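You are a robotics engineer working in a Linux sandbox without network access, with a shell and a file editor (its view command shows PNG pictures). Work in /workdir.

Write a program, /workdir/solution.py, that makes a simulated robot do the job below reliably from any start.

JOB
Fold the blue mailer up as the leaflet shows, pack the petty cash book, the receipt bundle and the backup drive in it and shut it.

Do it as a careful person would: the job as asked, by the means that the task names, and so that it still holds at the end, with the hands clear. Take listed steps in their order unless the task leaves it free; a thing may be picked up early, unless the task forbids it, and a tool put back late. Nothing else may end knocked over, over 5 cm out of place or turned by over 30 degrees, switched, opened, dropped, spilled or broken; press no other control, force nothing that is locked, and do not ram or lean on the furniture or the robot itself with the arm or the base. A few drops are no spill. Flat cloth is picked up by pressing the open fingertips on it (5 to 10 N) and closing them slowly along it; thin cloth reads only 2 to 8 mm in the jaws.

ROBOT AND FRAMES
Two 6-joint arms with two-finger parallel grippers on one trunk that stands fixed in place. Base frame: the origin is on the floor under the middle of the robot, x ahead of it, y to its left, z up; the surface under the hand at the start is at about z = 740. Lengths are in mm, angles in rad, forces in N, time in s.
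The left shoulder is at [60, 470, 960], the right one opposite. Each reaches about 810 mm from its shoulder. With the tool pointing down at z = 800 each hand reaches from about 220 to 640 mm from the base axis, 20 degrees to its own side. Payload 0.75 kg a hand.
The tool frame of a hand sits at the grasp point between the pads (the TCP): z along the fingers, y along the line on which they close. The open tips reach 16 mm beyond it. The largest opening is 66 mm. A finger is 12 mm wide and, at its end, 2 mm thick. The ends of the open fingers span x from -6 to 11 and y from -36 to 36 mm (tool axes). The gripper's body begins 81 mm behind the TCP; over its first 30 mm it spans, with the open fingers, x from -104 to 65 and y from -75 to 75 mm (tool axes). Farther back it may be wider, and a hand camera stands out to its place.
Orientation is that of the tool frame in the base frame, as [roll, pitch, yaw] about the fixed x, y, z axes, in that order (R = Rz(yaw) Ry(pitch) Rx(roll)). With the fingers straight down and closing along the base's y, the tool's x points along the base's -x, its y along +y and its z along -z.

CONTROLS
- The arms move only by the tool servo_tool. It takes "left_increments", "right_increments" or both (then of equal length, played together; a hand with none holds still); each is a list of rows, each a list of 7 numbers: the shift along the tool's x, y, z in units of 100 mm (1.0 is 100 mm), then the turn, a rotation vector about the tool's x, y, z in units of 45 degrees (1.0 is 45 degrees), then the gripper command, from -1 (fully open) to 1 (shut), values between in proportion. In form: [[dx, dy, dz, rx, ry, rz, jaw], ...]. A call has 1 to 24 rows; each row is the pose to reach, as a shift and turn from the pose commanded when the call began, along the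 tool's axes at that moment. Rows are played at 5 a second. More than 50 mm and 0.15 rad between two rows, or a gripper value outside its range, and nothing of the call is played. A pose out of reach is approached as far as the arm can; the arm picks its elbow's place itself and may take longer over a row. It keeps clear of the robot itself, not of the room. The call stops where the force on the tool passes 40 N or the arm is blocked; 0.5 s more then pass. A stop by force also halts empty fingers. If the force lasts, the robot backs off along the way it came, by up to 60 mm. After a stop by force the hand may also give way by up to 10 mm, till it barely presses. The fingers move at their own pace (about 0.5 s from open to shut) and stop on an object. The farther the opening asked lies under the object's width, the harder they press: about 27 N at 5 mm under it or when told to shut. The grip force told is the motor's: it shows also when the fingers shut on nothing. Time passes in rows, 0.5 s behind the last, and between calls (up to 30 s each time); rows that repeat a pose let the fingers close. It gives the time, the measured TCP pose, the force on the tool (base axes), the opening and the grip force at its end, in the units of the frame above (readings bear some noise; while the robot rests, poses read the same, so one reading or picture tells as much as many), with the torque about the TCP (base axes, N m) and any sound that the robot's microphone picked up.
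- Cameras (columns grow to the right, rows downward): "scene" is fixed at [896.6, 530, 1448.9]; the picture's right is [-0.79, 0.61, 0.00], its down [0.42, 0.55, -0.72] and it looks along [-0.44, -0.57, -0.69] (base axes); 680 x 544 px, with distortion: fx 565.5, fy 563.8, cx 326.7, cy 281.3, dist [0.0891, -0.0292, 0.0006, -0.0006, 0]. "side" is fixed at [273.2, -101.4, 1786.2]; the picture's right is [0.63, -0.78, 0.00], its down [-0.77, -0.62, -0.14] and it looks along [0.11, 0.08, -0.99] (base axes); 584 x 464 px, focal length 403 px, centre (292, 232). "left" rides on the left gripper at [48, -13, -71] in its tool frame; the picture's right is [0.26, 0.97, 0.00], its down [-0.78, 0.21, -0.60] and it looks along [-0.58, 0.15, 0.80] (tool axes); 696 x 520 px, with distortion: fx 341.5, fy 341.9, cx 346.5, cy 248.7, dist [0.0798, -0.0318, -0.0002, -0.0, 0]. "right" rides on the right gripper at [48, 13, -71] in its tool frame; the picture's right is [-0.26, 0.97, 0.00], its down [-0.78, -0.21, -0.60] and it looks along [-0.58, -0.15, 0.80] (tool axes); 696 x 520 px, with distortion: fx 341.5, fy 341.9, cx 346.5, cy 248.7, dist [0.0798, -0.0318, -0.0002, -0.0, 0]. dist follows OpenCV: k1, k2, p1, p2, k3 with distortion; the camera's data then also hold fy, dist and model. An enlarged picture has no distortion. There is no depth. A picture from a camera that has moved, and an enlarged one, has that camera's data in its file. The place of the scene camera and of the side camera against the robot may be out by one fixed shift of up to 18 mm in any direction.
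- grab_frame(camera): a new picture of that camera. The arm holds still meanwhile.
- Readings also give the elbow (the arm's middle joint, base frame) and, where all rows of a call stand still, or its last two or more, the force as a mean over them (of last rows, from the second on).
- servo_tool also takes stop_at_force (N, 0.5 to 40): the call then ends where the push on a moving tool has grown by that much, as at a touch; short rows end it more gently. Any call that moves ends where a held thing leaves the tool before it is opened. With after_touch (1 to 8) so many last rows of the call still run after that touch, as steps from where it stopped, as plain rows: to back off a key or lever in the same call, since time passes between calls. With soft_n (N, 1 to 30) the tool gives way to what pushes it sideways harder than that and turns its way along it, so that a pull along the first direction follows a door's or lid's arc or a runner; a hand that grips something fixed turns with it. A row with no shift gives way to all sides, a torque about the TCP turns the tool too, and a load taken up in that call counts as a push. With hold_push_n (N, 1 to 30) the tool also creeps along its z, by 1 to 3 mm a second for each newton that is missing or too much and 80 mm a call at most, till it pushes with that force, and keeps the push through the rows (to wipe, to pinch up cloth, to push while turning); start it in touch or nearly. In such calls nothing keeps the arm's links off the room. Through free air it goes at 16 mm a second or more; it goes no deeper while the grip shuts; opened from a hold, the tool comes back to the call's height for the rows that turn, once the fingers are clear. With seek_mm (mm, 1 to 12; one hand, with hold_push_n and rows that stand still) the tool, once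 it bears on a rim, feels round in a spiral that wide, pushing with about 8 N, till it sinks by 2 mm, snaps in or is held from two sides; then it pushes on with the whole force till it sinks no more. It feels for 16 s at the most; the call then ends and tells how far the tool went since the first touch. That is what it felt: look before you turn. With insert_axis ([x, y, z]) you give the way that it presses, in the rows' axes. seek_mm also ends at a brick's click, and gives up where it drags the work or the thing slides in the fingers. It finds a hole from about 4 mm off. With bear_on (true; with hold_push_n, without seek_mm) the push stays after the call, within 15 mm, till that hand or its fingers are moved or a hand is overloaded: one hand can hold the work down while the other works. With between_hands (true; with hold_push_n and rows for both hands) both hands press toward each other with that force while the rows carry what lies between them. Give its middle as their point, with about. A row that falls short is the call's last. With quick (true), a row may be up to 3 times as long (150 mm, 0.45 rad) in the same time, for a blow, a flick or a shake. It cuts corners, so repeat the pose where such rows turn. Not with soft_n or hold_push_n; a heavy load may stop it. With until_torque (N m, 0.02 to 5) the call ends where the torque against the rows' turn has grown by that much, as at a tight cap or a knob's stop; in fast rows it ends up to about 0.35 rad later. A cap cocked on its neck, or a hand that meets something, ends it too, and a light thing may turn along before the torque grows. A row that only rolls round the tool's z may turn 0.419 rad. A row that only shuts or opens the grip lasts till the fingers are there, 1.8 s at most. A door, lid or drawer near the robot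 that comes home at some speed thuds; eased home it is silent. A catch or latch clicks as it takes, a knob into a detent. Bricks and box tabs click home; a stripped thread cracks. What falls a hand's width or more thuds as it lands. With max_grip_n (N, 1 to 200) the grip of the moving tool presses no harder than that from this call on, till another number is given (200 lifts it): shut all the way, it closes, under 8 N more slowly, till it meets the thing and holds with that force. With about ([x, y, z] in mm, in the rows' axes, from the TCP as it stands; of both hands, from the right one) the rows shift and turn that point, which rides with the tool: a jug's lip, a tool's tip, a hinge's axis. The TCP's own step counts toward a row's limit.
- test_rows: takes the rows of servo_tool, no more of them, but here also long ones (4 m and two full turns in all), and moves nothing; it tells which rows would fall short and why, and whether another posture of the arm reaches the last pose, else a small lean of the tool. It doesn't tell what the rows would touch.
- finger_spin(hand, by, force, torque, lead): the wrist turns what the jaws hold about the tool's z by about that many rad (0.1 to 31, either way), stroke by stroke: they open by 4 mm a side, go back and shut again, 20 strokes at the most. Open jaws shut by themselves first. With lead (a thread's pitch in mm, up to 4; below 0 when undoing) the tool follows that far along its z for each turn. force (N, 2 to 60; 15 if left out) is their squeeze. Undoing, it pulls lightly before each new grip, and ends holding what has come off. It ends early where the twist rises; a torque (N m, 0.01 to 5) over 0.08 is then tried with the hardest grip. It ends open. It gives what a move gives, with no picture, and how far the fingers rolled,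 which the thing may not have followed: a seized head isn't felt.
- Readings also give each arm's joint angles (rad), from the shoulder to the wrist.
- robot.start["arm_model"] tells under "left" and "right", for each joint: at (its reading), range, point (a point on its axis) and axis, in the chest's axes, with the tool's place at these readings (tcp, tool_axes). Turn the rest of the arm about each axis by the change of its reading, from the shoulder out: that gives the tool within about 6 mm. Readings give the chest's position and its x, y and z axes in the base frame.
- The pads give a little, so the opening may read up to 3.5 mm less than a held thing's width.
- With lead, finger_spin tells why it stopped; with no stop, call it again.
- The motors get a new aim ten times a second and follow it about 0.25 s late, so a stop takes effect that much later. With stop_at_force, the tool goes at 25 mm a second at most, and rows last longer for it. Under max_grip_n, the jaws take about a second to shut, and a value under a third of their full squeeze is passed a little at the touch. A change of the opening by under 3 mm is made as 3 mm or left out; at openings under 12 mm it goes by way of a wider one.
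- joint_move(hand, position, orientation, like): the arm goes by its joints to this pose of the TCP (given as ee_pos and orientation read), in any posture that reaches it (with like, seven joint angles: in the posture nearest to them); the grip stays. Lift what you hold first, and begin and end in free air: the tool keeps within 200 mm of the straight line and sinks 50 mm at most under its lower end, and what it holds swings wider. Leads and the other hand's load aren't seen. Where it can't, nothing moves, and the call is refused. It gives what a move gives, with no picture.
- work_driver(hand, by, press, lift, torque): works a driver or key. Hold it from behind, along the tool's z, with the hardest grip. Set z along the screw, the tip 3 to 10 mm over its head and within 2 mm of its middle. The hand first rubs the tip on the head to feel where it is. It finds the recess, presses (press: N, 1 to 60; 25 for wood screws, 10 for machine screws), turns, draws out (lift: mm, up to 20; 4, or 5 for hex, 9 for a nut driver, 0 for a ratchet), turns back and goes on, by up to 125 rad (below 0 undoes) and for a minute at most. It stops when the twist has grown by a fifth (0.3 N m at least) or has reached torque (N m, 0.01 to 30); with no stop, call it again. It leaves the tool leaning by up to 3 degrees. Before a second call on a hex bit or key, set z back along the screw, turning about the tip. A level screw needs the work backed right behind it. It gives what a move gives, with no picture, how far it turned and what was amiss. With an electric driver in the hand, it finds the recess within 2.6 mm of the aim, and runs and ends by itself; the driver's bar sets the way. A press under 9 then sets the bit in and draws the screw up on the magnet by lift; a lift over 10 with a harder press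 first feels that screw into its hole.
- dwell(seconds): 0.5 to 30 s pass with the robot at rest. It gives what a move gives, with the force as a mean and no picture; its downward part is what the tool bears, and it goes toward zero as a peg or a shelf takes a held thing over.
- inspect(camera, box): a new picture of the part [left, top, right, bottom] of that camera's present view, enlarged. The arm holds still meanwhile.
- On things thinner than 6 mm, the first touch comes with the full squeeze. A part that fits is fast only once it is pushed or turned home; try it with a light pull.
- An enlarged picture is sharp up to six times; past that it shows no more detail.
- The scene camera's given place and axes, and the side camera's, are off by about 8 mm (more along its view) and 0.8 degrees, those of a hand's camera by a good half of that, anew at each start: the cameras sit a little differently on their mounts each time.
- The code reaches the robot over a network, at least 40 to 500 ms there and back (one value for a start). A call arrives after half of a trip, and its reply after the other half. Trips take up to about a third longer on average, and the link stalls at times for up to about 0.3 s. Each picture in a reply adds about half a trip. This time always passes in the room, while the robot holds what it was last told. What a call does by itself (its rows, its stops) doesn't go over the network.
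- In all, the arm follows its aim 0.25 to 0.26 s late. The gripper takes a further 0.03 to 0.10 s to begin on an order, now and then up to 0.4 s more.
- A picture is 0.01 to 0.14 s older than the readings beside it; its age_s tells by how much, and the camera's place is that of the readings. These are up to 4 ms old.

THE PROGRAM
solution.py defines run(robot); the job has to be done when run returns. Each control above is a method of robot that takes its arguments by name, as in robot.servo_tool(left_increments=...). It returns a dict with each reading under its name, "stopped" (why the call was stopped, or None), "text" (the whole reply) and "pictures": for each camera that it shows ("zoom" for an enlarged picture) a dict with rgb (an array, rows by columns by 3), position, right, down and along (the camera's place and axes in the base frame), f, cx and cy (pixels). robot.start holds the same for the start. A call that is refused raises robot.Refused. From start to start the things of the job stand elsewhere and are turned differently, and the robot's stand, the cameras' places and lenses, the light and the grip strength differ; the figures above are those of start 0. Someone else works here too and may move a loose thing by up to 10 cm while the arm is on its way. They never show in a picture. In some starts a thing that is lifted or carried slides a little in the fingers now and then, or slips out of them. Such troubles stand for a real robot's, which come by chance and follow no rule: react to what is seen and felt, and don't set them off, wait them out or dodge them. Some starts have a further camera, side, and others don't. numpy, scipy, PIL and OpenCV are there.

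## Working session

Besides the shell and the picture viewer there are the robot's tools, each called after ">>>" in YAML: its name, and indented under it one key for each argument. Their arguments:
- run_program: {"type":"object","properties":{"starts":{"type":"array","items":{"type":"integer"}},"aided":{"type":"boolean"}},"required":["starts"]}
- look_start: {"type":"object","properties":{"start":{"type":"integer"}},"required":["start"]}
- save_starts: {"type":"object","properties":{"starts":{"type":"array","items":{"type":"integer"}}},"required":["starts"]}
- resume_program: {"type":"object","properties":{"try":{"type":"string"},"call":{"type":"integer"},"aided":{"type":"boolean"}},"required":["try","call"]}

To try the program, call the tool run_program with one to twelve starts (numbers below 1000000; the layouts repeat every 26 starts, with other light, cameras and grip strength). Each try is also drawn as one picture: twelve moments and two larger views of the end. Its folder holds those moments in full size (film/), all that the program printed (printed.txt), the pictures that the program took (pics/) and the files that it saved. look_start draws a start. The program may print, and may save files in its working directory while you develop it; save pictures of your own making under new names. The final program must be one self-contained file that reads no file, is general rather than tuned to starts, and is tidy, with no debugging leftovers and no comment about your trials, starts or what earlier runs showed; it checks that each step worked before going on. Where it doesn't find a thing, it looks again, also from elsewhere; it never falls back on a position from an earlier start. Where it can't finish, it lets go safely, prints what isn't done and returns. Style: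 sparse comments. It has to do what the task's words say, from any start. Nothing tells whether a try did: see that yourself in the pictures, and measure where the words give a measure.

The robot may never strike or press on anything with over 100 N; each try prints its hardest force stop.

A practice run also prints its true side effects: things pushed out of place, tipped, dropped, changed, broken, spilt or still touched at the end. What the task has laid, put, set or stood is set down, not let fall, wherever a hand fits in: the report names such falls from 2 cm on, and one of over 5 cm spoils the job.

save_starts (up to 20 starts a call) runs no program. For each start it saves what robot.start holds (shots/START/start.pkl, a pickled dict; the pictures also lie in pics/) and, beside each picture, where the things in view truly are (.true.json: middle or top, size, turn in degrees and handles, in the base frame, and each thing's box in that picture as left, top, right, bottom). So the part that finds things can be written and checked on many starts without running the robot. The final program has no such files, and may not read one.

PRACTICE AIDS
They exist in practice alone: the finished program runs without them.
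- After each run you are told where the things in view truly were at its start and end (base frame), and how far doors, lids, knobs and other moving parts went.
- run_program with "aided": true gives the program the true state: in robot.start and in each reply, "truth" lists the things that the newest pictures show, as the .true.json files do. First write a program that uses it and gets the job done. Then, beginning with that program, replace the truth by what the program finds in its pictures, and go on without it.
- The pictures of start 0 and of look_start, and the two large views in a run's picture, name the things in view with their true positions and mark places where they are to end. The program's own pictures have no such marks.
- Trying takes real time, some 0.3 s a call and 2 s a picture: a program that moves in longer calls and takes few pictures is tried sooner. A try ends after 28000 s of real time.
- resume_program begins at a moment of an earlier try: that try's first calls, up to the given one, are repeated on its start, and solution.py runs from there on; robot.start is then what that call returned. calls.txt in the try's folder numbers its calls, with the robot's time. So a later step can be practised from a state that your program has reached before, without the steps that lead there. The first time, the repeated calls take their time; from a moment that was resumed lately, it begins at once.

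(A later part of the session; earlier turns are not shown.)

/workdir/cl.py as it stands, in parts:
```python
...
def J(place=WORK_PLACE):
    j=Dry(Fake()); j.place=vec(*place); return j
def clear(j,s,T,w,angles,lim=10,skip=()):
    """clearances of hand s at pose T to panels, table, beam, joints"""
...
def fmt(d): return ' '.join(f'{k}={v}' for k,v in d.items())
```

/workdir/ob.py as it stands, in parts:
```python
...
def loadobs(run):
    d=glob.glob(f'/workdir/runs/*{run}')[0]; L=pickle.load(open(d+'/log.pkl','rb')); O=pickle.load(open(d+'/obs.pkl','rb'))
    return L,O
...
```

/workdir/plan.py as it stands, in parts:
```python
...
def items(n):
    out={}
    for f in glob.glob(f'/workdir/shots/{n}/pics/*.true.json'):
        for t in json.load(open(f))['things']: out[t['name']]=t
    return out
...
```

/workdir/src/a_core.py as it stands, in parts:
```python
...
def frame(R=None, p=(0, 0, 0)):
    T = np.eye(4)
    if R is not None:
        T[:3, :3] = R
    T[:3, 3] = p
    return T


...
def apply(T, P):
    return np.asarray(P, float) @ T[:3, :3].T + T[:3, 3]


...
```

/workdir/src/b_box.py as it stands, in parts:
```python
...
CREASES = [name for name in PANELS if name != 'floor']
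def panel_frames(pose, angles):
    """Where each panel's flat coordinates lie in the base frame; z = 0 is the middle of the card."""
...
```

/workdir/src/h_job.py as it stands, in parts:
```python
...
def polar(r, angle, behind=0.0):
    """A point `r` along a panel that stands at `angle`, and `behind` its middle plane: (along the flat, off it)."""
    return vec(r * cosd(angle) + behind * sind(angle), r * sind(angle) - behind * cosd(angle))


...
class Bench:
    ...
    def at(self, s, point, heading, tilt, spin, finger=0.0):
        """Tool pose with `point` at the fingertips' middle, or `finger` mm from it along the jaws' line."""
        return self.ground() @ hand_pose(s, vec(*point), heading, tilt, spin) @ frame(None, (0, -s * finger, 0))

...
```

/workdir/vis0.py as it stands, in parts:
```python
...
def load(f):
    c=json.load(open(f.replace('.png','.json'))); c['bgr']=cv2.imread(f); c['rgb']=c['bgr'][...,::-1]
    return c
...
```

```bash
cd /workdir && for n in 16 17 39; do echo "#### $n"; sed -n '/== 3/,/rolling a side wall in 2/p' runs/051_start$n/trace.txt | grep -v MARK | sed 's/ #[0-9]*//' | cut -c1-190; done
```

```text
#### 16
== 3 rolling the right side in
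> rolling a side wall in 0
> squaring the walls -1
618   back held [411 5 -0.3] back=92 lid=5 wingR=7 |r p[ 73 -86  75] m[ 2 -2 -3] F[10  3 -6] w0
630   front nudged [411 5 -0.3] front=92 back=88 lid=2 |r p[-74 -50  59] m[-1  0  1] F[-5 -6  2] w0
636 obs [411 5 -0.3] 
> lifting a side flap 2
653   squeezed [411 5 -0.2]  |r p[ -11 -231    3] m[ 1 -6  0] F[ 2 -4 18] w41
659   pried [411 5 0.0] wingR=1 topR=16 innerR=42 |r p[ -10 -200   60] m[ 2 -4  1] F[ 0 -4 -3] w38
669 obs [411 5 -0.2]  e.lid+3
    one_pass=True
689   roll [411 5 -0.1] earBR=90 earFR=90 outerR=90 innerR=138 |r p[-22 -99  11] m[0 3 3] F[2 4 5] w45
692   pinched [410 5 -0.2] topR=58 innerR=122 |r p[ -23 -106   12] m[-1 -1 -3] F[ 6  8 -1] w8
696   rocked [409 4 -0.6] topR=61 innerR=119 |r p[ -24 -108   11] m[-2 -1 -2] F[-6 -7 10] w10
700   rocked [409 4 -0.6]  |r p[ -24 -110   11] m[-2 -1 -2] F[-4 -5 13] w15
702   rocked [409 3 -0.8] topR=64 innerR=116 |r p[ -25 -111   11] m[-3 -1 -2] F[-1  5 13] w16
708   let go [410 4 -0.7] earBR=86 outerR=52 topR=36 innerR=76 |r p[ -23 -104   87] m[-1 -1 -3] F[-3 -6  0] w0
712   pressed [409 4 -0.7] innerR=83 |r p[  -6 -104   75] m[-1 -1  2] F[ 6  5 25] w0
720 obs [409 4 -0.6]  e.earFR+5 e.earBR+5 e.lid+3
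> rolling a side wall in 1
744   roll [409 4 -0.6] front=89 earBR=90 outerR=89 topR=48 innerR=111 |r p[ -23 -101    8] m[-1  1  0] F[1 2 2] w46
747   pinched [409 5 -0.8] topR=58 innerR=121 |r p[ -22 -104   12] m[ 0  1 -3] F[ 7 10 -4] w8
751   rocked [407 2 -1.2] topR=61 innerR=118 |r p[ -25 -108   12] m[-4 -1 -1] F[-6 -8 10] w10
754   rocked [407 2 -1.2]  |r p[ -25 -110   11] m[-3 -1 -2] F[-4 -3 13] w15
757   rocked [407 2 -1.2] topR=64 |r p[ -25 -111   11] m[-3 -1 -2] F[-2  4 15] w16
762   let go [408 3 -1.0] earBR=86 outerR=52 topR=36 innerR=76 |r p[ -23 -104   88] m[-1 -1 -2] F[-4 -5  0] w0
766   pressed [408 3 -1.0] innerR=84 |r p[  -7 -101   75] m[-2  2  2] F[ 5  6 26] w0
773 obs [408 3 -1.1]  e.earFR+4 e.earBR+4 e.lid+3
> rolling a side wall in 2
#### 17
== 3 rolling the right side in
> rolling a side wall in 0
> squaring the walls -1
623   back held [408 -6 -0.8] back=92 lid=5 wingR=7 |r p[ 75 -86  78] m[ 4 -2  0] F[10  3 -4] w0
636   front nudged [408 -6 -0.8] front=91 lid=1 |r p[-76 -51  59] m[-3 -1  1] F[-5 -7  1] w0
643 obs [408 -6 -0.8] 
> lifting a side flap 2
662   squeezed [408 -5 -0.7]  |r p[ -10 -230    4] m[ 2 -6  0] F[ 5 -1  6] w43
669   pried [408 -5 -0.8] wingR=1 topR=16 innerR=45 |r p[ -10 -200   62] m[ 2 -4  1] F[-1 -4 -3] w35
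680 obs [408 -5 -0.8] 
    one_pass=True
702   roll [408 -5 -0.7] back=88 earBR=90 outerR=90 innerR=139 |r p[-20 -97  14] m[2 5 6] F[3 3 5] w44
706   pinched [407 -6 -1.1] topR=58 innerR=122 |r p[ -21 -107   14] m[ 1 -2 -1] F[ 5  5 -2] w8
710   rocked [407 -6 -1.3] topR=61 innerR=119 |r p[ -22 -108   14] m[ 0 -1  1] F[-3 -5 12] w9
714   rocked [407 -6 -1.3]  |r p[ -22 -110   13] m[ 0 -1  0] F[-5 -4 13] w14
718   rocked [407 -6 -1.3]  |r p[ -22 -111   13] m[ 0 -1  1] F[ 2  7 15] w15
TROUBLE rolling a side wall in stopped in row 1 (left hand): the force on the tool passed its limit at 40 N (the readings are from after the stop); the commanded pose is now the mea attempt:
721   trouble [405 -11 -0.4] topR=52 |l p[-15  50   6] m[0 0 0] F[ 2 -2  0] w0 |r p[ -22 -110   12] m[0 0 0] F[1 2 0] w31 ^row 1 (left hand): the force on the tool passed its limit a
749 obs [406 1 -1.7] earBR=85 outerR=52 topR=36 innerR=78 pics8 e.innerR+73 e.outerR+42 e.earBR+8 VISERR 
> rolling a side wall in 1
760 obs [408 -2 -1.7] 
778   roll [408 -2 -1.8] earBR=90 outerR=89 topR=47 innerR=112 |r p[ -22 -100   10] m[0 2 2] F[1 2 3] w43
782   pinched [407 0 -1.8] topR=58 innerR=121 |r p[ -23 -104   12] m[-1  1 -3] F[ 7 12 -3] w8
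786   rocked [406 -2 -2.4] topR=62 innerR=118 |r p[ -25 -107   12] m[-3  0 -1] F[-3 -2  9] w9
790   rocked [406 -2 -2.4]  |r p[ -25 -110   11] m[-3  0 -1] F[-5 -6 15] w15
793   rocked [406 -2 -2.4] topR=65 innerR=115 |r p[ -25 -110   12] m[-3  0 -1] F[-3  5 16] w15
799   let go [407 -1 -1.8] earBR=85 outerR=52 topR=37 innerR=78 |r p[ -21 -104   91] m[ 1 -1  1] F[-3 -7  0] w0
804   pressed [407 -1 -1.8] innerR=82 |r p[  -6 -103   74] m[-1  0  1] F[ 7  8 27] w0
812 obs [407 -1 -1.7]  e.lid+3 e.earFR+8 e.earBR+7
> rolling a side wall in 2
#### 39
== 3 rolling the right side in
> rolling a side wall in 0
> squaring the walls -1
604   back held [407 4 1.9] back=92 lid=5 wingR=7 |r p[ 73 -86  77] m[ 2 -2 -1] F[10  3 -5] w0
617   front nudged [407 4 1.9] front=92 back=89 lid=2 |r p[-76 -50  58] m[-3  0  0] F[-6 -7  2] w0
624 obs [407 4 1.8]  e.earFL+4
> lifting a side flap 2
640   squeezed [407 5 1.9]  |r p[ -11 -229    2] m[ 1 -4  1] F[ 1 -3 18] w44
648   pried [407 5 1.9] wingR=1 topR=17 innerR=43 |r p[ -10 -199   60] m[ 2 -3  1] F[-1 -4 -3] w38
659 obs [407 5 1.9]  e.earFL+4
    one_pass=True
680   roll [407 5 1.9] earBR=90 outerR=90 topR=20 innerR=137 |r p[ -21 -100   11] m[1 2 3] F[2 2 5] w45
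684   pinched [406 4 1.7] topR=58 innerR=122 |r p[ -22 -106   12] m[ 0 -1 -3] F[ 5  7 -3] w8
689   rocked [405 3 1.2] topR=61 innerR=118 |r p[ -24 -108   11] m[-2 -1 -2] F[-7 -7  8] w10
693   rocked [405 3 1.2]  |r p[ -24 -110   11] m[-2 -1 -2] F[-1 -2 11] w14
696   rocked [405 3 1.1] topR=65 innerR=115 |r p[ -24 -111   11] m[-2 -1 -2] F[-2  7 13] w16
702   let go [405 3 1.0] earBR=87 outerR=52 topR=37 innerR=78 |r p[ -22 -106   85] m[ 0 -3 -5] F[-2 -2  0] w0
707   pressed [405 3 1.0] innerR=82 |r p[  -6 -102   74] m[-1  1  1] F[ 9 10 27] w0
715 obs [405 3 1.3]  e.earFL+5
> rolling a side wall in 1
744   roll [405 3 1.1] earBR=90 outerR=89 topR=48 innerR=110 |r p[ -22 -100    8] m[0 2 0] F[1 2 3] w46
748   pinched [405 5 1.1] front=89 topR=58 innerR=121 |r p[ -22 -104   11] m[ 0  1 -4] F[ 8 12 -6] w8
752   rocked [403 2 0.8] topR=62 innerR=117 |r p[ -25 -107   11] m[-3  0 -2] F[-6 -6  9] w10
756   rocked [403 2 0.8] topR=65 |r p[ -25 -110   10] m[-3  0 -3] F[-5 -2 13] w15
759   rocked [403 2 0.7] innerR=113 |r p[ -26 -110   10] m[-4 -1 -3] F[-2  5 14] w16
766   let go [404 3 1.1] earBR=87 outerR=52 topR=38 innerR=78 |r p[ -24 -104   86] m[-2 -1 -4] F[-4 -4  0] w0
770   pressed [404 3 1.1] innerR=81 |r p[  -6 -102   74] m[-1  1  1] F[10 12 25] w0
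778 obs [404 3 1.0]  e.earBL+4 e.innerL+4 e.earFR+4 e.earBR+4 e.earFL+5
> rolling a side wall in 2
```

```bash
cd /workdir && cat src/f_xitems.py; for n in 11 13 26; do sed -n '/== 7/,/== 8/p' runs/051_start$n/trace.txt | cut -c1-170 | head -16; done
```

```text
# ---------------------------------------------------------------- finding the three things

BOOK, RECEIPTS, DRIVE = 'petty cash book', 'receipt bundle', 'backup drive'
THINGS, THICK = (BOOK, RECEIPTS, DRIVE), 15.0
# patches of each top face: from, to along its length; from, to across it; brightness and redness against the table
LOOKS = {BOOK: [(-56, 56, -28, 28, -0.3, 1.0), (-56, 56, 21, 28, -0.7, 0.15), (14, 35, -17, 13, 0.0, 0.65)],
         RECEIPTS: [(-57.5, 57.5, -28, 28, 0.35, 0.0), (-50, 52, -22, 22, 0.22, 0.0), (-3, 3, -28, 28, 0.0, 0.75)],
         DRIVE: [(-50, 50, -27, 27, -0.9, 0.0), (-17, 17, -21, 21, 0.25, 0.0)]}


def seen_at(view, points):
    """Brightness and redness at points, whether it is blue card, and how much the view of each is worth."""
    px, depth = view.project(points), apply(inv(view.pose), points)[..., 2]
    distance = np.linalg.norm(points - view.pose[:3, 3], axis=-1)
    steep = (view.pose[2, 3] - points[..., 2]) / distance
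    red, green, blue = cv2.split(sample(view.rgb, px))
    tint, _, hidden = cv2.split(sample(view.signs, px))
    good = view.shows(px) & (depth > 0.55 * distance) & (hidden < 0.1) & (steep > 0.4)
    return (np.stack([np.log(red + green + blue + 30), np.log((red + 10) / (green + 10))], -1),
            (tint > 0.22) & (blue > 45), good * np.minimum(view.focal[0] / np.maximum(depth, 40), 1.2) ** 2 * steep ** 4)


def from_above(views, middle, spans, cell, z):
    """Brightness and redness at height z, merged over the views; the table and the blue card count as zero."""
    def grid(spans, cell):
        axes = [m + np.arange(-int(a / cell), int(a / cell) + 1) * cell for m, a in zip(middle, spans)]
        return np.stack(np.meshgrid(*axes, [z], indexing='ij'), -1)[:, :, 0]
    points, around = grid(spans, cell), grid(np.maximum(spans, 200), 6)
    total, weights = np.zeros((*points.shape[:2], 2)), np.full(points.shape[:2], 1e-6)
    for view in views:
        signs, card, weight = seen_at(view, around)
        table = signs[(weight > 0) & ~card]
        if len(table) > 100:
            signs, card, weight = seen_at(view, points)
            total += (signs - np.median(table, 0)) * (weight * ~card)[..., None]
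            weights += weight
    return points, np.clip(total / weights[..., None], (-1.2, -0.6), (0.7, 1.2)).astype(np.float32)


def match_item(name, picture, cell, yaws):
    """The best match of a thing's look: score, row and column of its middle, yaw."""
    half = int(68 / cell)
    size = (2 * half + 1,) * 2
    span = np.arange(-half, half + 1) * cell
    x, y = np.meshgrid(span, span, indexing='ij')
    energy = (cv2.blur(picture ** 2, size) - cv2.blur(picture, size) ** 2).sum(-1)[half:-half, half:-half] * x.size
    best = []
    for yaw in yaws:
        a, b, look = x * cosd(yaw) + y * sind(yaw), y * cosd(yaw) - x * sind(yaw), np.zeros((*size, 2))
        for a0, a1, b0, b1, *colour in LOOKS[name]:
            cover = np.clip(np.min([a - a0, a1 - a, b - b0, b1 - b], 0) / cell + 0.5, 0, 1)
            look += (colour - look) * cover[..., None]
        look = (look - look.mean((0, 1))).astype(np.float32)
        own = np.sum(look ** 2)
        score = cv2.matchTemplate(picture, look, cv2.TM_CCORR) / np.sqrt(own * (np.maximum(energy, 0) + 0.15 * own))
        i, j = np.unravel_index(score.argmax(), score.shape)
        best.append((score[i, j], i + half, j + half, yaw))
    return max(best)


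def find_item(name, views, middle, spans, z=TABLE + THICK):
    """Score and (x, y, yaw of its length) of a thing whose middle lies within `spans` of `middle`."""
    yaws = np.arange(0, 360 if name == BOOK else 180, 10)
    for cell in (3.0, 1.0):
        points, picture = from_above(views, middle, np.add(spans, 68), cell, z)
        score, i, j, yaw = match_item(name, picture, cell, yaws)
        middle, spans, yaws = points[i, j, :2], (12, 12), yaw + np.arange(-9, 10, 1.5)
    return score, vec(*middle, yaw)
== 7 packing the backup drive
> packing the backup drive 0
    took b[434 455 102]e[-4  0  0] z748 t0
TROUBLE packing the backup drive the backup drive is not where it was <lambda>:1675 put_in:1641 take:1879
1043   trouble [412 -2 -0.3]  |l p[ 13 489 115] m[-2 -1  0] F[-6  0  0] w66 |r p[ -48 -287  189] m[-1 -2 -1] F[6 2 0] w64 #79
1056 obs [412 -2 -0.2]  #80
> packing the backup drive 1
1062 items #81 pics8 b[435 455 100]e[-3  0 -2] z748 t0 
    took b[435 455 100]e[-3  0 -2] z748 t0
TROUBLE packing the backup drive the backup drive is not where it was <lambda>:1675 put_in:1641 take:1879
1067   trouble [412 -2 -0.2]  |l p[ 17 492 115] m[0 1 0] F[-7 -1  0] w66 |r p[-149 -428  251] m[ 0 -2  1] F[4 1 0] w64 #82
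1082 obs [412 -2 -0.2]  #83
> packing the backup drive 2
1088 items #84 pics8 b[434 455 102]e[-4  0  0] z748 t0 
    took b[434 455 102]e[-4  0  0] z748 t0
TROUBLE packing the backup drive the backup drive is not where it was <lambda>:1675 put_in:1641 take:1879
== 7 packing the backup drive
> packing the backup drive 0
    took b[432 380  80]e[-3 -4  5] z748 t0
TROUBLE packing the backup drive the backup drive is not where it was <lambda>:1675 put_in:1641 take:1879
1072   trouble [406 -1 -1.0]  |l p[ 20 416 114] m[-1  1 -1] F[-6  1  0] w66 |r p[ -47 -287  192] m[ 0 -2  2] F[4 2 0] w64 #79
1086 obs [406 -1 -1.0]  #80
> packing the backup drive 1
1086 items #81 pics4 b[440 377  73]e[ 5 -7 -2] z748 t0 
    took b[440 377  73]e[ 5 -7 -2] z748 t0
TROUBLE packing the backup drive the backup drive is not where it was <lambda>:1675 put_in:1641 take:1879
1091   trouble [406 -1 -1.0]  |l p[ 34 412 115] m[2 0 0] F[-7  0  0] w66 |r p[ -48 -285  188] m[-1  0 -2] F[ 0 -1  2] w64 #82
1105 obs [406 -1 -1.0]  #83
> packing the backup drive 2
1105 items #84 pics4 b[441 377  73]e[ 6 -7 -2] z748 t0 
1121   gripped [406 -1 -1.0]  |l p[ 24 392   3] m[ 0  1 -1] F[1 0 6] w54 #85
    took b[439 386  76]e[4 1 0] z775 t0
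== 7 packing the backup drive
> packing the backup drive 0
    took b[441 474  83]e[-10   4  -2] z748 t0
TROUBLE packing the backup drive the backup drive is not where it was <lambda>:1675 put_in:1641 take:1879
1008   trouble [398 7 -1.0]  |l p[ 37 492 115] m[-3 -2  0] F[-7  0 -1] w66 |r p[ -48 -284  190] m[-1  1  0] F[5 1 0] w64 #77
1021 obs [398 7 -0.8]  #78
> packing the backup drive 1
1021 items #79 pics4 b[447 475  87]e[-4  5  2] z748 t0 
    took b[447 475  87]e[-4  5  2] z748 t0
TROUBLE packing the backup drive the backup drive is not where it was <lambda>:1675 put_in:1641 take:1879
1026   trouble [398 7 -1.0]  |l p[ 40 495 115] m[-3 -1  0] F[-6 -1  0] w66 |r p[ -47 -286  188] m[ 0 -1 -2] F[-1 -1  3] w64 #80
1039 obs [398 7 -0.8]  #81
> packing the backup drive 2
1039 items #82 pics4 b[447 475  87]e[-4  5  2] z748 t0 
    took b[447 475  87]e[-4  5  2] z748 t0
TROUBLE packing the backup drive the backup drive is not where it was <lambda>:1675 put_in:1641 take:1879
```

```bash
cd /workdir && for n in 19 41 29 11 16; do echo "### $n"; sed -n '/== 2/,/== 3/p' runs/051_start$n/trace.txt | grep -A1 -B2 TROUBLE | cut -c1-250 | head -9; done; cat ob.py pr.py; sed -n '/^def arm_hulls/,/^def /p' src/*.py
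```

```text
### 19
> folding an ear 148
529 obs [407 2 0.5]  #34 e.lid-2
TROUBLE folding an ear stopped in row 4 (right hand): the force on the tool passed its limit at 40 N (the readings are from after the stop); the commanded pose is now the me <lambda>:1490 crease_ear:1477 go:610
535   trouble [410 7 1.6] front=76 earFR=-19 |l p[-11  58   4] m[0 0 0] F[ 2 -1  2] w0 |r p[-108 -140   34] m[0 0 0] F[ 2  2 -1] w0 ^row 4 (right hand): the force on the tool passed its limit  #35
--
> folding an ear 155
563 obs [411 6 1.7]  #37 e.wingL-6
TROUBLE folding an ear stopped in row 4 (right hand): the force on the tool passed its limit at 41 N (the readings are from after the stop); the commanded pose is now the me <lambda>:1490 crease_ear:1477 go:610
569   trouble [416 11 2.6]  |l p[-11  59   4] m[0 0 0] F[1 0 4] w0 |r p[-106 -142   37] m[0 0 0] F[0 0 0] w0 ^row 4 (right hand): the force on the tool passed its limit  #38
### 41
> folding an ear 148
487 obs [407 2 -0.6]  #34
TROUBLE folding an ear stopped in row 4 (right hand): the force on the tool passed its limit at 40 N (the readings are from after the stop); the commanded pose is now the me <lambda>:1490 crease_ear:1477 go:610
492   trouble [412 6 0.9] front=80 earFR=-18 |l p[-12  62   4] m[0 0 0] F[1 0 2] w0 |r p[-108 -138   31] m[0 0 0] F[1 2 0] w0 ^row 4 (right hand): the force on the tool passed its limit  #35
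--
> folding an ear 155
518 obs [413 6 0.9]  #37
TROUBLE folding an ear stopped in row 4 (right hand): the force on the tool passed its limit at 40 N (the readings are from after the stop); the commanded pose is now the me <lambda>:1490 crease_ear:1477 go:610
523   trouble [418 11 2.4] front=73 earFR=-15 |l p[-10  60   4] m[0 0 0] F[ 2 -1  3] w0 |r p[-107 -140   32] m[0 0 0] F[0 0 2] w0 ^row 4 (right hand): the force on the tool passed its limit  #38
### 29
> folding an ear 148
537 obs [392 3 0.7]  #34
TROUBLE folding an ear stopped in row 4 (right hand): the force on the tool passed its limit at 40 N (the readings are from after the stop); the commanded pose is now the me <lambda>:1490 crease_ear:1477 go:610
543   trouble [396 7 2.5] front=81 earFR=-22 |l p[-10  59   4] m[0 0 0] F[-1  0  4] w0 |r p[-113 -137   26] m[0 0 0] F[ 3  3 -5] w0 ^row 4 (right hand): the force on the tool passed its limit  #35
--
> folding an ear 155
572 obs [397 6 2.7]  #37
TROUBLE folding an ear stopped in row 4 (right hand): the force on the tool passed its limit at 40 N (the readings are from after the stop); the commanded pose is now the me <lambda>:1490 crease_ear:1477 go:610
578   trouble [401 9 3.6] front=77 |l p[-12  58   5] m[0 0 0] F[2 0 1] w0 |r p[-109 -145   36] m[0 0 0] F[0 0 2] w0 ^row 4 (right hand): the force on the tool passed its limit  #38
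### 11
> folding an ear 148
552 obs [400 4 3.2]  #34
TROUBLE folding an ear stopped in row 4 (right hand): the force on the tool passed its limit at 40 N (the readings are from after the stop); the commanded pose is now the me <lambda>:1490 crease_ear:1477 go:610
559   trouble [404 7 4.4] front=81 earFR=-23 |l p[-11  57   4] m[0 0 0] F[-1  0  6] w0 |r p[-113 -134   27] m[0 0 0] F[ 5  3 -4] w0 ^row 4 (right hand): the force on the tool passed its limit  #35
### 16
> folding an ear 148
485 obs [403 4 -0.3]  #34
TROUBLE folding an ear stopped in row 3 (right hand): the force on the tool passed its limit at 46 N (the readings are from after the stop); the commanded pose is now the me <lambda>:1490 crease_ear:1477 go:610
490   trouble [408 9 1.3]  |l p[-10  58   4] m[0 0 0] F[2 0 2] w0 |r p[-113 -133   28] m[0 0 0] F[-2 -2  4] w0 ^row 3 (right hand): the force on the tool passed its limit  #35
--
> folding an ear 155
516 obs [408 9 1.2]  #37
TROUBLE folding an ear stopped in row 4 (right hand): the force on the tool passed its limit at 44 N (the readings are from after the stop); the commanded pose is now the me <lambda>:1490 crease_ear:1477 go:610
520   trouble [414 16 3.2]  |l p[-9 59  4] m[0 0 0] F[ 2 -1  3] w0 |r p[-110 -134   28] m[0 0 0] F[-3 -3  2] w0 ^row 4 (right hand): the force on the tool passed its limit  #38
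from dev import *
def loadobs(run):
    d=glob.glob(f'/workdir/runs/*{run}')[0]; L=pickle.load(open(d+'/log.pkl','rb')); O=pickle.load(open(d+'/obs.pkl','rb'))
    return L,O
def pics(L,o):
    out=[]
    for l in L[o['calls'][0]:o['calls'][1]]:
        for c,p in l[3].items(): out.append((l[1]['camera'],{**p,'rgb':cv2.imdecode(p['rgb'],1)},l[2]))
    return out
if __name__=='__main__':
    L,O=loadobs(sys.argv[1])
    if len(sys.argv)==2:
        print(' | '.join(f"{i} {o['tag'].strip()}" for i,o in enumerate(O))); sys.exit()
    cams=sys.argv[3].split(',') if len(sys.argv)>3 else ['scene','side','left','right']; rows=[]; w=int(sys.argv[4]) if len(sys.argv)>4 else 480
    for i in sys.argv[2].split(','):
        o=O[int(i)]; r=[]
        for c,p,_ in pics(L,o):
            if c in cams:
                im=cv2.resize(p['rgb'][...,::-1],(w,w*3//4),interpolation=cv2.INTER_AREA); cv2.putText(im,f"{i} {o['tag'].strip()} {c}",(4,16),0,0.5,(0,255,255),1); r.append(im)
        while len(r)<len(cams): r.append(np.zeros_like(r[0]))
        rows.append(np.hstack(r))
    cv2.imwrite('tmp/ob.png',np.vstack(rows))
from dev import *
import re
def rigat(d,err):
    rig=Rig.__new__(Rig); rig.now=d; rig.error=err; return rig
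for st in sys.argv[1].split(','):
    D=f'runs/050_start{st}'; L=pickle.load(open(D+'/log.pkl','rb')); O=pickle.load(open(D+'/obs.pkl','rb'))
    for i,o in enumerate(O):
        if o['tag']!='pried': continue
        n=o['calls'][0]; G=inv(frame(turn(Z,o['believed'][0][2]),(*o['believed'][0][:2],TABLE)))
        k=max(j for j in range(n) if L[j][1].get('max_grip_n')==2); h='left' if 'left_increments' in L[k][1] else 'right'
        s=SIDE[h]; out=[]
        for j in range(k-2,n):
            r=rigat(L[j][2],o['error']); p=apply(G,apply(r.pose(h),TIP+Y*s*r.width(h)/2)); out.append(f"v{s*p[1]:.1f} z{p[2]:.1f} w{r.width(h):.0f} f{L[j][2][h+'_finger_force']:.0f}")
        u=p[0]; what='wing' if u>150 else 'ear' if u<-60 else 'side'
        if len(sys.argv)>2 and what not in sys.argv[2]: continue
        a=o['angles']; K='L' if s>0 else 'R'; got=a['wingL'] if what=='wing' else a['earFL'] if what=='ear' else a['top'+K]+a['inner'+K]
        print(st,what,'OK  ' if got>20 else 'FAIL',' | '.join(out))
def arm_hulls(s, q, width):
    """Convex pieces that cover an arm: the two fingers, the gripper's body, the links."""
    F = links(s, q)
    fingers = [(FINGER + Y * width / 2) * vec(1, k, 1) for k in (1, -1)]
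    return [apply(F[-1], P) for P in fingers + BODY] + [apply(F[i], P) for i, P in LIMBS]


def hide(view, hulls, margin):
```

```bash
cd /workdir && python3 ob.py 051_start41 34,35,38 scene,side,right 620 && python3 - <<'E'
from ob import *
L,O=loadobs('051_start41')
n=O[35]['calls'][0]
for l in L[n-6:n]:
    print(l[0],{k:(len(v) if isinstance(v,list) else v) for k,v in l[1].items()},l[2]['time'],l[2]['right_force'],l[2]['left_force'],l[2]['right_ee_pos'],l[2]['stopped'])
print(L[n-1][2]['text'][:1500])
print(O[34]['believed'],O[34]['found'],O[34]['angles'])
E
```

```text
Traceback (most recent call last):
  File "<stdin>", line 5, in <module>
KeyError: 'time'
```

View /workdir/tmp/ob.png

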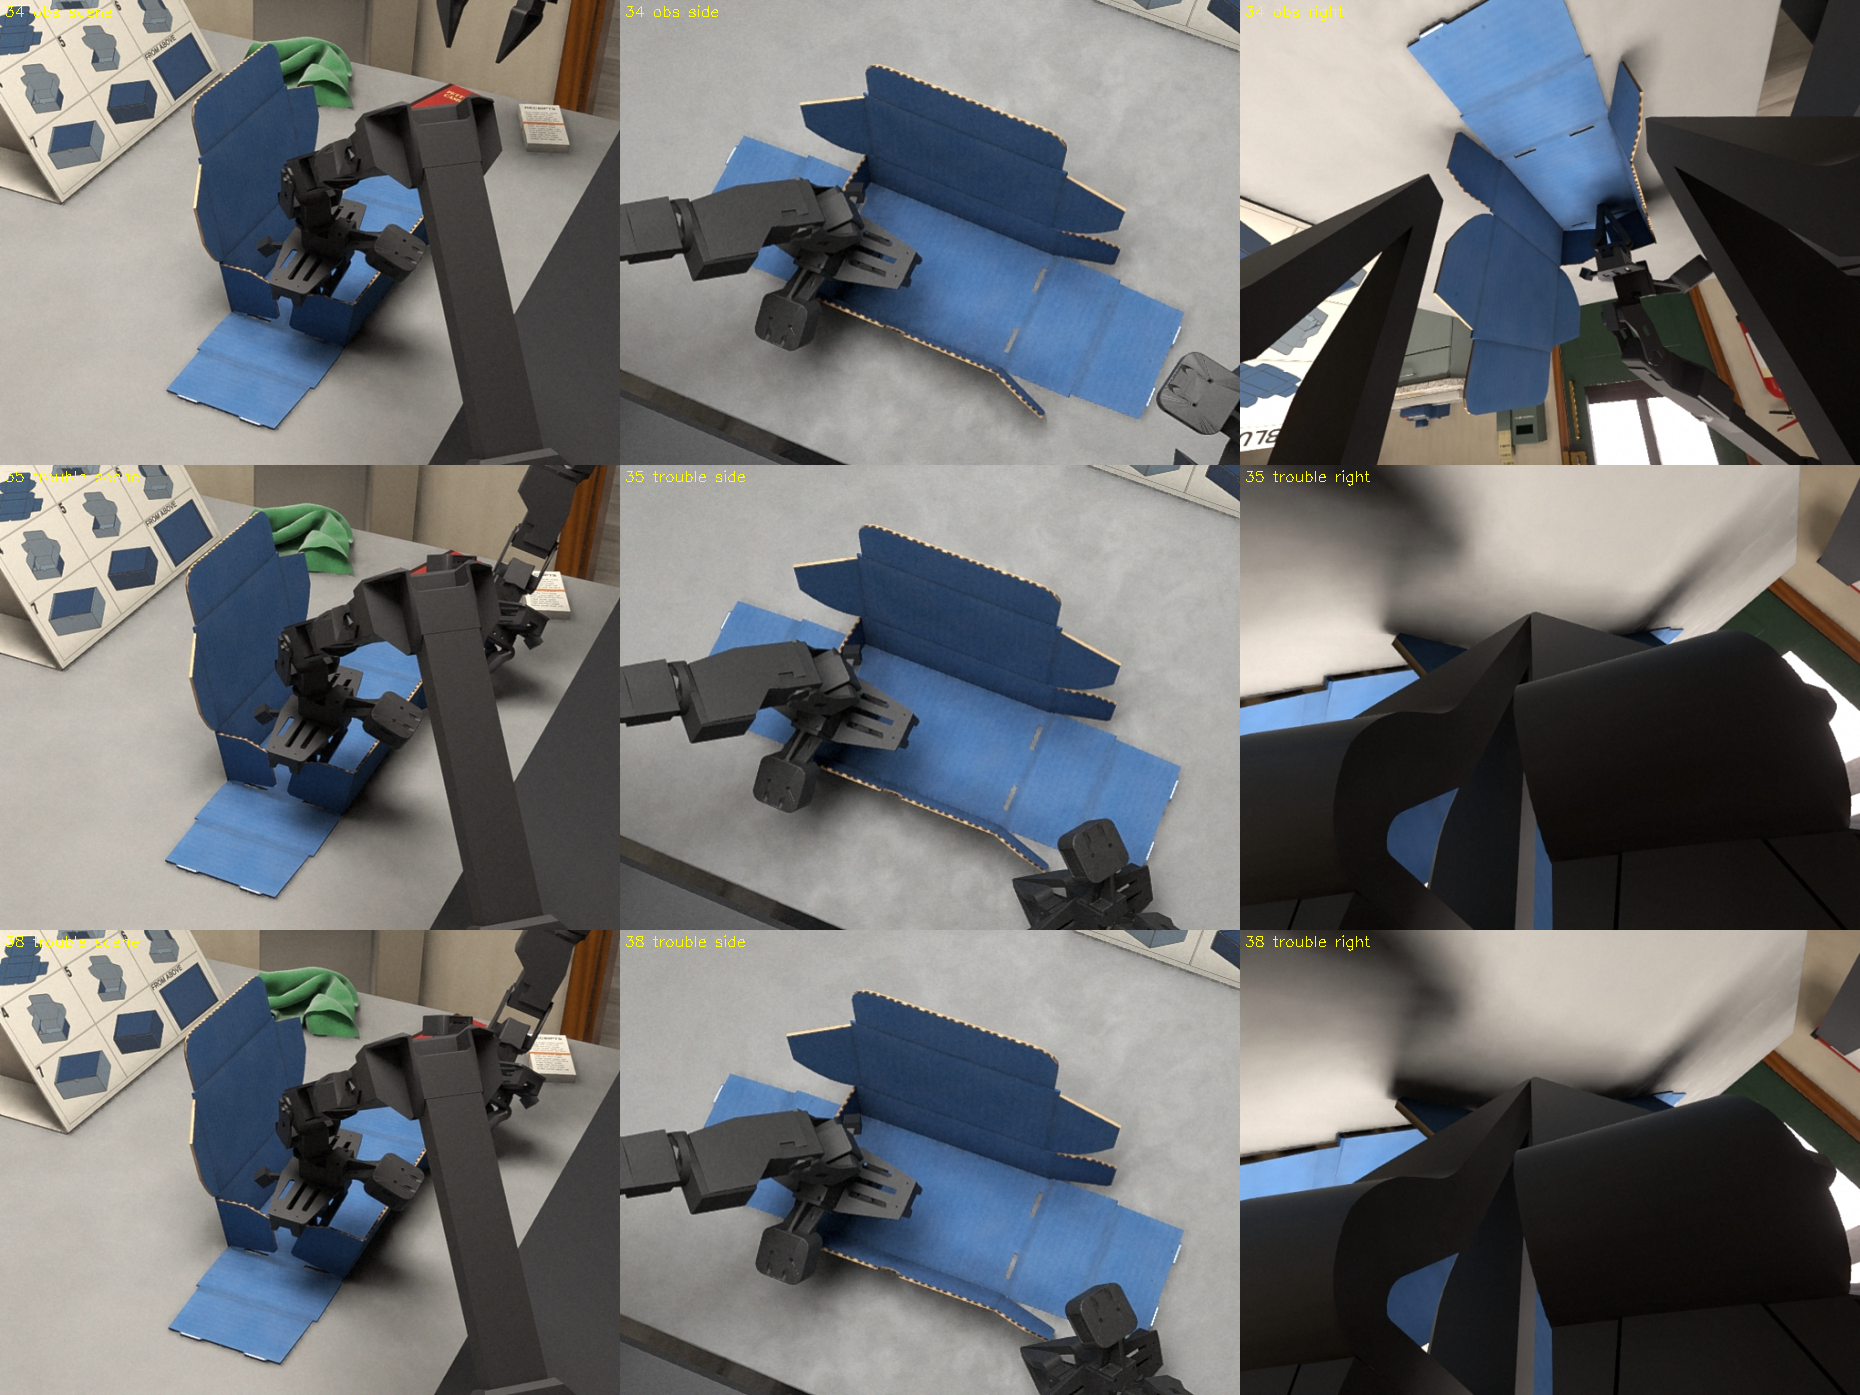

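```bash
cd /workdir && grep -n -A4 "^FINGER" src/*.py | head -12; grep -n "earF\|earB" src/b_box.py; cat > c6.py <<'E'
from cl import *
import pickle
def tip(j,s,k,a):
    v, u = polar(52, a, 5)
    if k < 0:
        angles = np.interp(a, [-20, 15, 35, 80], [-84, -76, -76, -88]), 47, np.interp(a, [-20, 15], [-45, -60])
    else:
        angles = np.interp(a, [0, 55, 105, 143], [-110, -88, -88, -75]), 54, np.interp(a, [105, 143], [0, 10])
    return j.at(s, (k * (66.5 - u), 105 + v, 25), *angles)
for n in (11,12,13,15,16,17,19,26,28,29,39,41):
    O=pickle.load(open(f'runs/051_start{n}/obs.pkl','rb')); out=[]
    for s,K in ((1,'L'),(-1,'R')):
        i=next(i for i,o in enumerate(O) if o['tag'] in (f'earF{K} held',) or (s<0 and o['tag']=='trouble'))
        o=O[i-1]; pl,an=o['found']; j=J(pl); T=tip(j,s,-1,an['earF'+K]-26); j.place=o['place']+o['gauge']; A=o['angles']
        c=clear(j,s,T,0,A,20)
        out.append(f"{K} {O[i]['tag'][:7]} front {A['front']:.0f} ear {A['earF'+K]:.0f}({an['earF'+K]:.0f}) "+fmt({k:v for k,v in c.items() if 'ear' in k or 'BEAM' in k}))
    print(n,' | '.join(out))
E
python3 c6.py
```

```text
src/d_err.py:14:FINGER = np.vstack([block((-2, 8.5), (0, 2), (16.3,)), block((-18.5, 16), (2.5, 20), (-20,)),
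src/d_err.py-15-                    block((-28, 27), (3.5, 25), (-44,)), block((-22, 24), (3.5, 25), (-75,))])
src/d_err.py-16-BODY = [block((-22, 28), (-75, 75), (-97, -76)), block((-104, -55), (-23, 23), (-135, -88)),
src/d_err.py-17-        block((-55, -20), (-15, 15), (-130, -98)), block((42, 65), (-23, 23), (-92, -70)),
src/d_err.py-18-        block((-30, 30), (-30, 30), (-140, -97))]
31:                ('earB', 'back', 105, ear), ('earF', 'front', 105, [(-u, v) for u, v in ear]), ('wing', 'lid', 97, wing),
11 L earFL h front 91 ear -29(-27) fA-earFL=-9 fB-earFL=10 rail-BEAM=1 cam-BEAM=12 | R trouble front 85 ear -30(-29) fA-earFR=6 fB-earFR=-10 rail-BEAM=19
12 L earFL h front 87 ear -17(-16) fA-earFL=-6 fB-earFL=10 | R earFR h front 83 ear -22(-22) fA-earFR=6 fB-earFR=-9 rail-BEAM=17
13 L earFL h front 88 ear -19(-18) fA-earFL=-7 fB-earFL=10 | R earFR h front 83 ear -23(-24) fA-earFR=6 fB-earFR=-9
15 L earFL h front 90 ear -25(-25) fA-earFL=-8 fB-earFL=11 | R earFR h front 82 ear -27(-28) fA-earFR=5 fB-earFR=-10 rail-BEAM=15
16 L earFL h front 89 ear -22(-22) fA-earFL=-7 fB-earFL=11 | R trouble front 81 ear -25(-26) fA-earFR=4 fB-earFR=-10 rail-BEAM=16
17 L earFL h front 90 ear -28(-27) fA-earFL=-8 fB-earFL=9 | R earFR h front 82 ear -29(-29) fA-earFR=5 fB-earFR=-10 rail-BEAM=17
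19 L earFL h front 88 ear -17(-15) fA-earFL=-6 fB-earFL=10 | R trouble front 81 ear -22(-23) fA-earFR=6 fB-earFR=-8
26 L earFL h front 89 ear -18(-17) fA-earFL=-6 fB-earFL=10 | R earFR h front 83 ear -23(-23) fA-earFR=6 fB-earFR=-10 rail-BEAM=19
28 L earFL h front 90 ear -30(-29) fA-earFL=-8 fB-earFL=12 | R earFR h front 83 ear -30(-31) fA-earFR=6 fB-earFR=-10 rail-BEAM=15
29 L earFL h front 90 ear -27(-26) fA-earFL=-8 fB-earFL=12 rail-BEAM=10 | R trouble front 85 ear -28(-27) fA-earFR=5 fB-earFR=-10 rail-BEAM=14
39 L earFL h front 90 ear -24(-24) fA-earFL=-8 fB-earFL=11 | R earFR h front 81 ear -26(-26) fA-earFR=3 fB-earFR=-9 rail-BEAM=17
41 L earFL h front 89 ear -19(-18) fA-earFL=-6 fB-earFL=10 | R trouble front 82 ear -23(-24) fA-earFR=6 fB-earFR=-9 rail-BEAM=17
```

```bash
cd /workdir && cat > c6.py <<'E'
from cl import *
import itertools
base={**dict.fromkeys(CREASES,0.),'back':87,'wingL':0,'earBL':-15,'earBR':-15}
states=[(91,-29),(87,-17),(81,-22),(81,-27),(76,-18),(85,-30),(78,-12)]
def ev(r,off,z,hd,tilt,spin):
    e=[];b=[];oth={}
    for fr,ear in states:
        v,u=polar(r,ear-off,5); j=J((405,0,0)); T=j.at(1,(-(66.5-u),105+v,z),hd,tilt,spin)
        c=clear(j,1,T,0,{**base,'front':fr,'earFL':ear},25)
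        e.append(min([v for k,v in c.items() if 'earFL' in k],default=25)); b.append(min([v for k,v in c.items() if 'BEAM' in k],default=25))
        for k,v in c.items():
            if 'earFL' not in k and 'BEAM' not in k and v<10: oth[k]=min(oth.get(k,99),v)
    return e,min(b),oth
for p in [(52,26,25,-84,47,-45),(58,26,25,-84,47,-45),(58,26,25,-84,47,-84),(58,34,25,-84,47,-84),(58,34,25,-84,54,-84),(58,34,18,-84,54,-84),(62,34,18,-84,54,-84),(62,34,18,-90,54,-90),(62,34,18,-84,54,0),(62,34,18,-84,47,6),(62,34,18,-84,54,-60),(62,34,18,-84,54,-45),(66,34,18,-84,54,-60),(66,34,18,-84,47,-60)]:
    print(p,*ev(*p))
E
python3 c6.py; sed -n 25,35p src/b_box.py
```

```text
(52, 26, 25, -84, 47, -45) [-8, -5, -10, -10, -8, -10, -8] 18 {}
(58, 26, 25, -84, 47, -45) [-5, -1, -6, -8, -7, -7, -3] 13 {}
(58, 26, 25, -84, 47, -84) [2, 5, -1, -3, -3, -2, 0] 8 {}
(58, 34, 25, -84, 47, -84) [5, 9, 2, -1, 0, 0, 4] 4 {}
(58, 34, 25, -84, 54, -84) [5, 9, 2, -1, 1, 0, 5] 3 {'j5': 7}
(58, 34, 18, -84, 54, -84) [5, 8, 1, -2, -1, -1, 3] 3 {'j5': 6}
(62, 34, 18, -84, 54, -84) [8, 11, 4, 2, 2, 3, 6] 0 {'j5': 5}
(62, 34, 18, -90, 54, -90) [5, 8, 1, -2, -1, 0, 4] 11 {'j5': 9}
(62, 34, 18, -84, 54, 0) [6, 10, 3, 0, 2, 1, 6] 14 {}
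(62, 34, 18, -84, 47, 6) [5, 8, 2, -1, 0, 0, 4] 14 {}
(62, 34, 18, -84, 54, -60) [1, 3, -2, -4, -3, -3, 1] -2 {}
(62, 34, 18, -84, 54, -45) [0, 5, -2, -5, -2, -4, 3] 4 {}
(66, 34, 18, -84, 54, -60) [4, 6, 1, -1, 0, 0, 4] -5 {}
(66, 34, 18, -84, 47, -60) [5, 6, 1, 0, 0, 2, 2] -4 {}
    }
    ear = [(133.5, 105.3), (130.8, 143), (118, 167.5), (73, 167.5), (70, 164.5), (70, 105.3)]
    wing = [(258.5, 97.3), (236, 157.5), (192.5, 157.5), (177.3, 148.5), (163.7, 138.8), (150.5, 126.5), (141.3, 112.5),
            (138, 97.3)]
    for s, k in ((1, 'L'), (-1, 'R')):
        for name, parent, crease, outline in (
                ('earB', 'back', 105, ear), ('earF', 'front', 105, [(-u, v) for u, v in ear]), ('wing', 'lid', 97, wing),
                ('outer', 'floor', 108.3, [(67.7, 108.3), (67.7, 177.5), (-67.7, 177.5), (-67.7, 108.3)]),
                ('top', 'outer' + k, 177.3, [(63.6, 177.5), (63.6, 184.2), (-63.6, 184.2), (-63.6, 177.5)]),
                ('inner', 'top' + k, 184.2, [(63.6, 184.2), (60.7, 251.5), (-60.7, 251.5), (-63.6, 184.2)])):
            panels[name + k] = (parent, (0, s * crease), s * X, [(u, s * v) for u, v in outline])
```

```bash
cd /workdir && cat > c6.py <<'E'
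from cl import *
base={**dict.fromkeys(CREASES,0.),'back':87,'wingL':0,'earBL':-15,'earBR':-15}
states=[(91,-29),(87,-17),(81,-22),(81,-27),(76,-18),(85,-30),(78,-12),(85,0),(85,20)]
def ev(out,over,z,hd,tilt,spin):
    e=[];b=[];oth={}
    for fr,ear in states:
        A={**base,'front':fr,'earFL':ear}; j=J((405,0,0))
        u,v,_=apply(panel_frames(frame(None,Z*2.1),A)['earFL'],(-110,167.5,0))
        T=j.at(1,(u-out,v-over,z),hd,tilt,spin)
        c=clear(j,1,T,0,A,25)
        e.append(min([v for k,v in c.items() if 'earFL' in k],default=25)); b.append(min([v for k,v in c.items() if 'BEAM' in k],default=25))
        for k,v in c.items():
            if 'earFL' not in k and 'BEAM' not in k and v<12: oth[k]=min(oth.get(k,99),v)
    return e,b,oth
for p in [(24,14,25,-84,47,-84),(28,14,25,-84,47,-84),(32,14,25,-84,47,-84),(32,14,25,-88,47,-88),(28,14,25,-84,47,6),(28,14,25,-84,47,-45),(36,14,25,-84,47,-45),(28,10,25,-84,47,-75),(30,14,25,-90,47,-80)]:
    print(p,*ev(*p))
E
python3 c6.py
```

```text
(24, 14, 25, -84, 47, -84) [8, 8, 8, 8, 8, 8, 7, 7, 4] [5, 14, 5, 0, 5, 0, 13, 25, 25] {}
(28, 14, 25, -84, 47, -84) [11, 11, 12, 12, 11, 12, 11, 10, 7] [1, 10, 1, -4, 1, -4, 9, 25, 25] {}
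(32, 14, 25, -84, 47, -84) [15, 15, 15, 16, 15, 16, 15, 14, 10] [-3, 6, -3, -8, -3, -8, 5, 23, 25] {}
(32, 14, 25, -88, 47, -88) [14, 14, 14, 14, 14, 14, 13, 13, 9] [4, 13, 3, -2, 4, -2, 11, 25, 25] {}
(28, 14, 25, -84, 47, 6) [10, 10, 10, 10, 9, 10, 9, 9, 6] [15, 24, 14, 9, 15, 9, 22, 25, 25] {}
(28, 14, 25, -84, 47, -45) [6, 6, 6, 6, 5, 6, 6, 6, 7] [6, 15, 5, 1, 6, 0, 14, 25, 25] {}
(36, 14, 25, -84, 47, -45) [11, 12, 11, 11, 11, 11, 11, 11, 12] [-2, 7, -3, -7, -2, -8, 6, 24, 25] {}
(28, 10, 25, -84, 47, -75) [10, 10, 10, 11, 10, 10, 9, 8, 6] [-1, 8, -2, -6, -1, -7, 7, 25, 25] {}
(30, 14, 25, -90, 47, -80) [9, 9, 10, 10, 10, 10, 9, 8, 5] [6, 15, 5, 1, 6, 0, 14, 25, 25] {}
```

```bash
cd /workdir && cat > c7.py <<'E'
from cl import *
import pickle
def tip(j,s,k,a):
    v, u = polar(52, a, 5)
    angles = np.interp(a, [0, 55, 105, 143], [-110, -88, -88, -75]), 54, np.interp(a, [105, 143], [0, 10])
    return j.at(s, (k * (66.5 - u), 105 + v, 25), *angles)
for n in (11,12,13,15,16,17,19,26,28,29,39,41):
    O=pickle.load(open(f'runs/051_start{n}/obs.pkl','rb')); out=[]
    for s,K in ((1,'L'),(-1,'R')):
        i=next((i for i,o in enumerate(O) if o['tag'] in (f'earB{K} held',)),None)
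        if i is None: continue
        o=O[i-1]; pl,an=o['found']; j=J(pl); T=tip(j,s,1,an['earB'+K]-20); j.place=o['place']+o['gauge']; A=o['angles']
        c=clear(j,s,T,0,A,12)
        out.append(f"{K} back {A['back']:.0f} ear {A['earB'+K]:.0f}({an['earB'+K]:.0f}) moved {(O[i]['place']-o['place']).round(1)} "+fmt(c))
    print(n,' | '.join(out))
E
python3 c7.py
```

```text
11 L back 85 ear -11(-11) moved [-0.1 -0.  -0.1] fA-earBL=9 fB-earBL=9 | R back 77 ear -11(-11) moved [ 0.1 -0.   0. ] fA-earBR=2 fB-earBR=3 rail-wingR=11
12 L back 87 ear -16(-16) moved [-0.1 -0.1  0.1] j1=10 fA-earBL=8 fB-earBL=8 | R back 77 ear -15(-15) moved [-0.1  0.1 -0. ] fA-earBR=0 fB-earBR=1 rail-wingR=11
13 L back 88 ear -19(-19) moved [-0.1 -0.1 -0. ] j1=8 fA-earBL=8 fB-earBL=8 | R back 79 ear -20(-20) moved [-0.  -0.  -0.1] fA-earBR=0 fB-earBR=1
15 L back 87 ear -15(-15) moved [ 0.1 -0.1 -0.1] fA-earBL=9 fB-earBL=9 | R back 78 ear -15(-15) moved [-0.1  0.1 -0. ] fA-earBR=1 fB-earBR=1
16 L back 86 ear -14(-14) moved [-0.  0. -0.] fA-earBL=8 fB-earBL=8 | R back 77 ear -12(-12) moved [ 0. -0.  0.] fA-earBR=3 fB-earBR=3 rail-wingR=11
17 L back 87 ear -20(-20) moved [ 0.1  0.  -0. ] j1=9 fA-earBL=7 fB-earBL=7 | R back 79 ear -20(-20) moved [-0.2  0.1  0. ] j1=10 fA-earBR=1 fB-earBR=0
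19 L back 87 ear -16(-16) moved [ 0.1 -0.1 -0. ] j1=10 fA-earBL=7 fB-earBL=7
26 L back 87 ear -15(-15) moved [0. 0. 0.] fA-earBL=9 fB-earBL=9 | R back 78 ear -15(-15) moved [-0.4  0.1 -0. ] fA-earBR=1 fB-earBR=1
28 L back 89 ear -20(-20) moved [ 0.1  0.  -0. ] j1=7 fA-earBL=6 fB-earBL=6 | R back 80 ear -20(-20) moved [-0.2 -0.   0. ] fA-earBR=0 fB-earBR=1
29 L back 85 ear -11(-11) moved [ 0.  -0.1  0. ] fA-earBL=8 fB-earBL=8
39 L back 86 ear -15(-15) moved [-0.2 -0.1  0.1] fA-earBL=8 fB-earBL=9 | R back 78 ear -16(-16) moved [-0.2 -0.  -0. ] j1=9 fA-earBR=2 fB-earBR=2
41 L back 86 ear -14(-14) moved [ 0.  -0.3 -0. ] fA-earBL=9 fB-earBL=9
```

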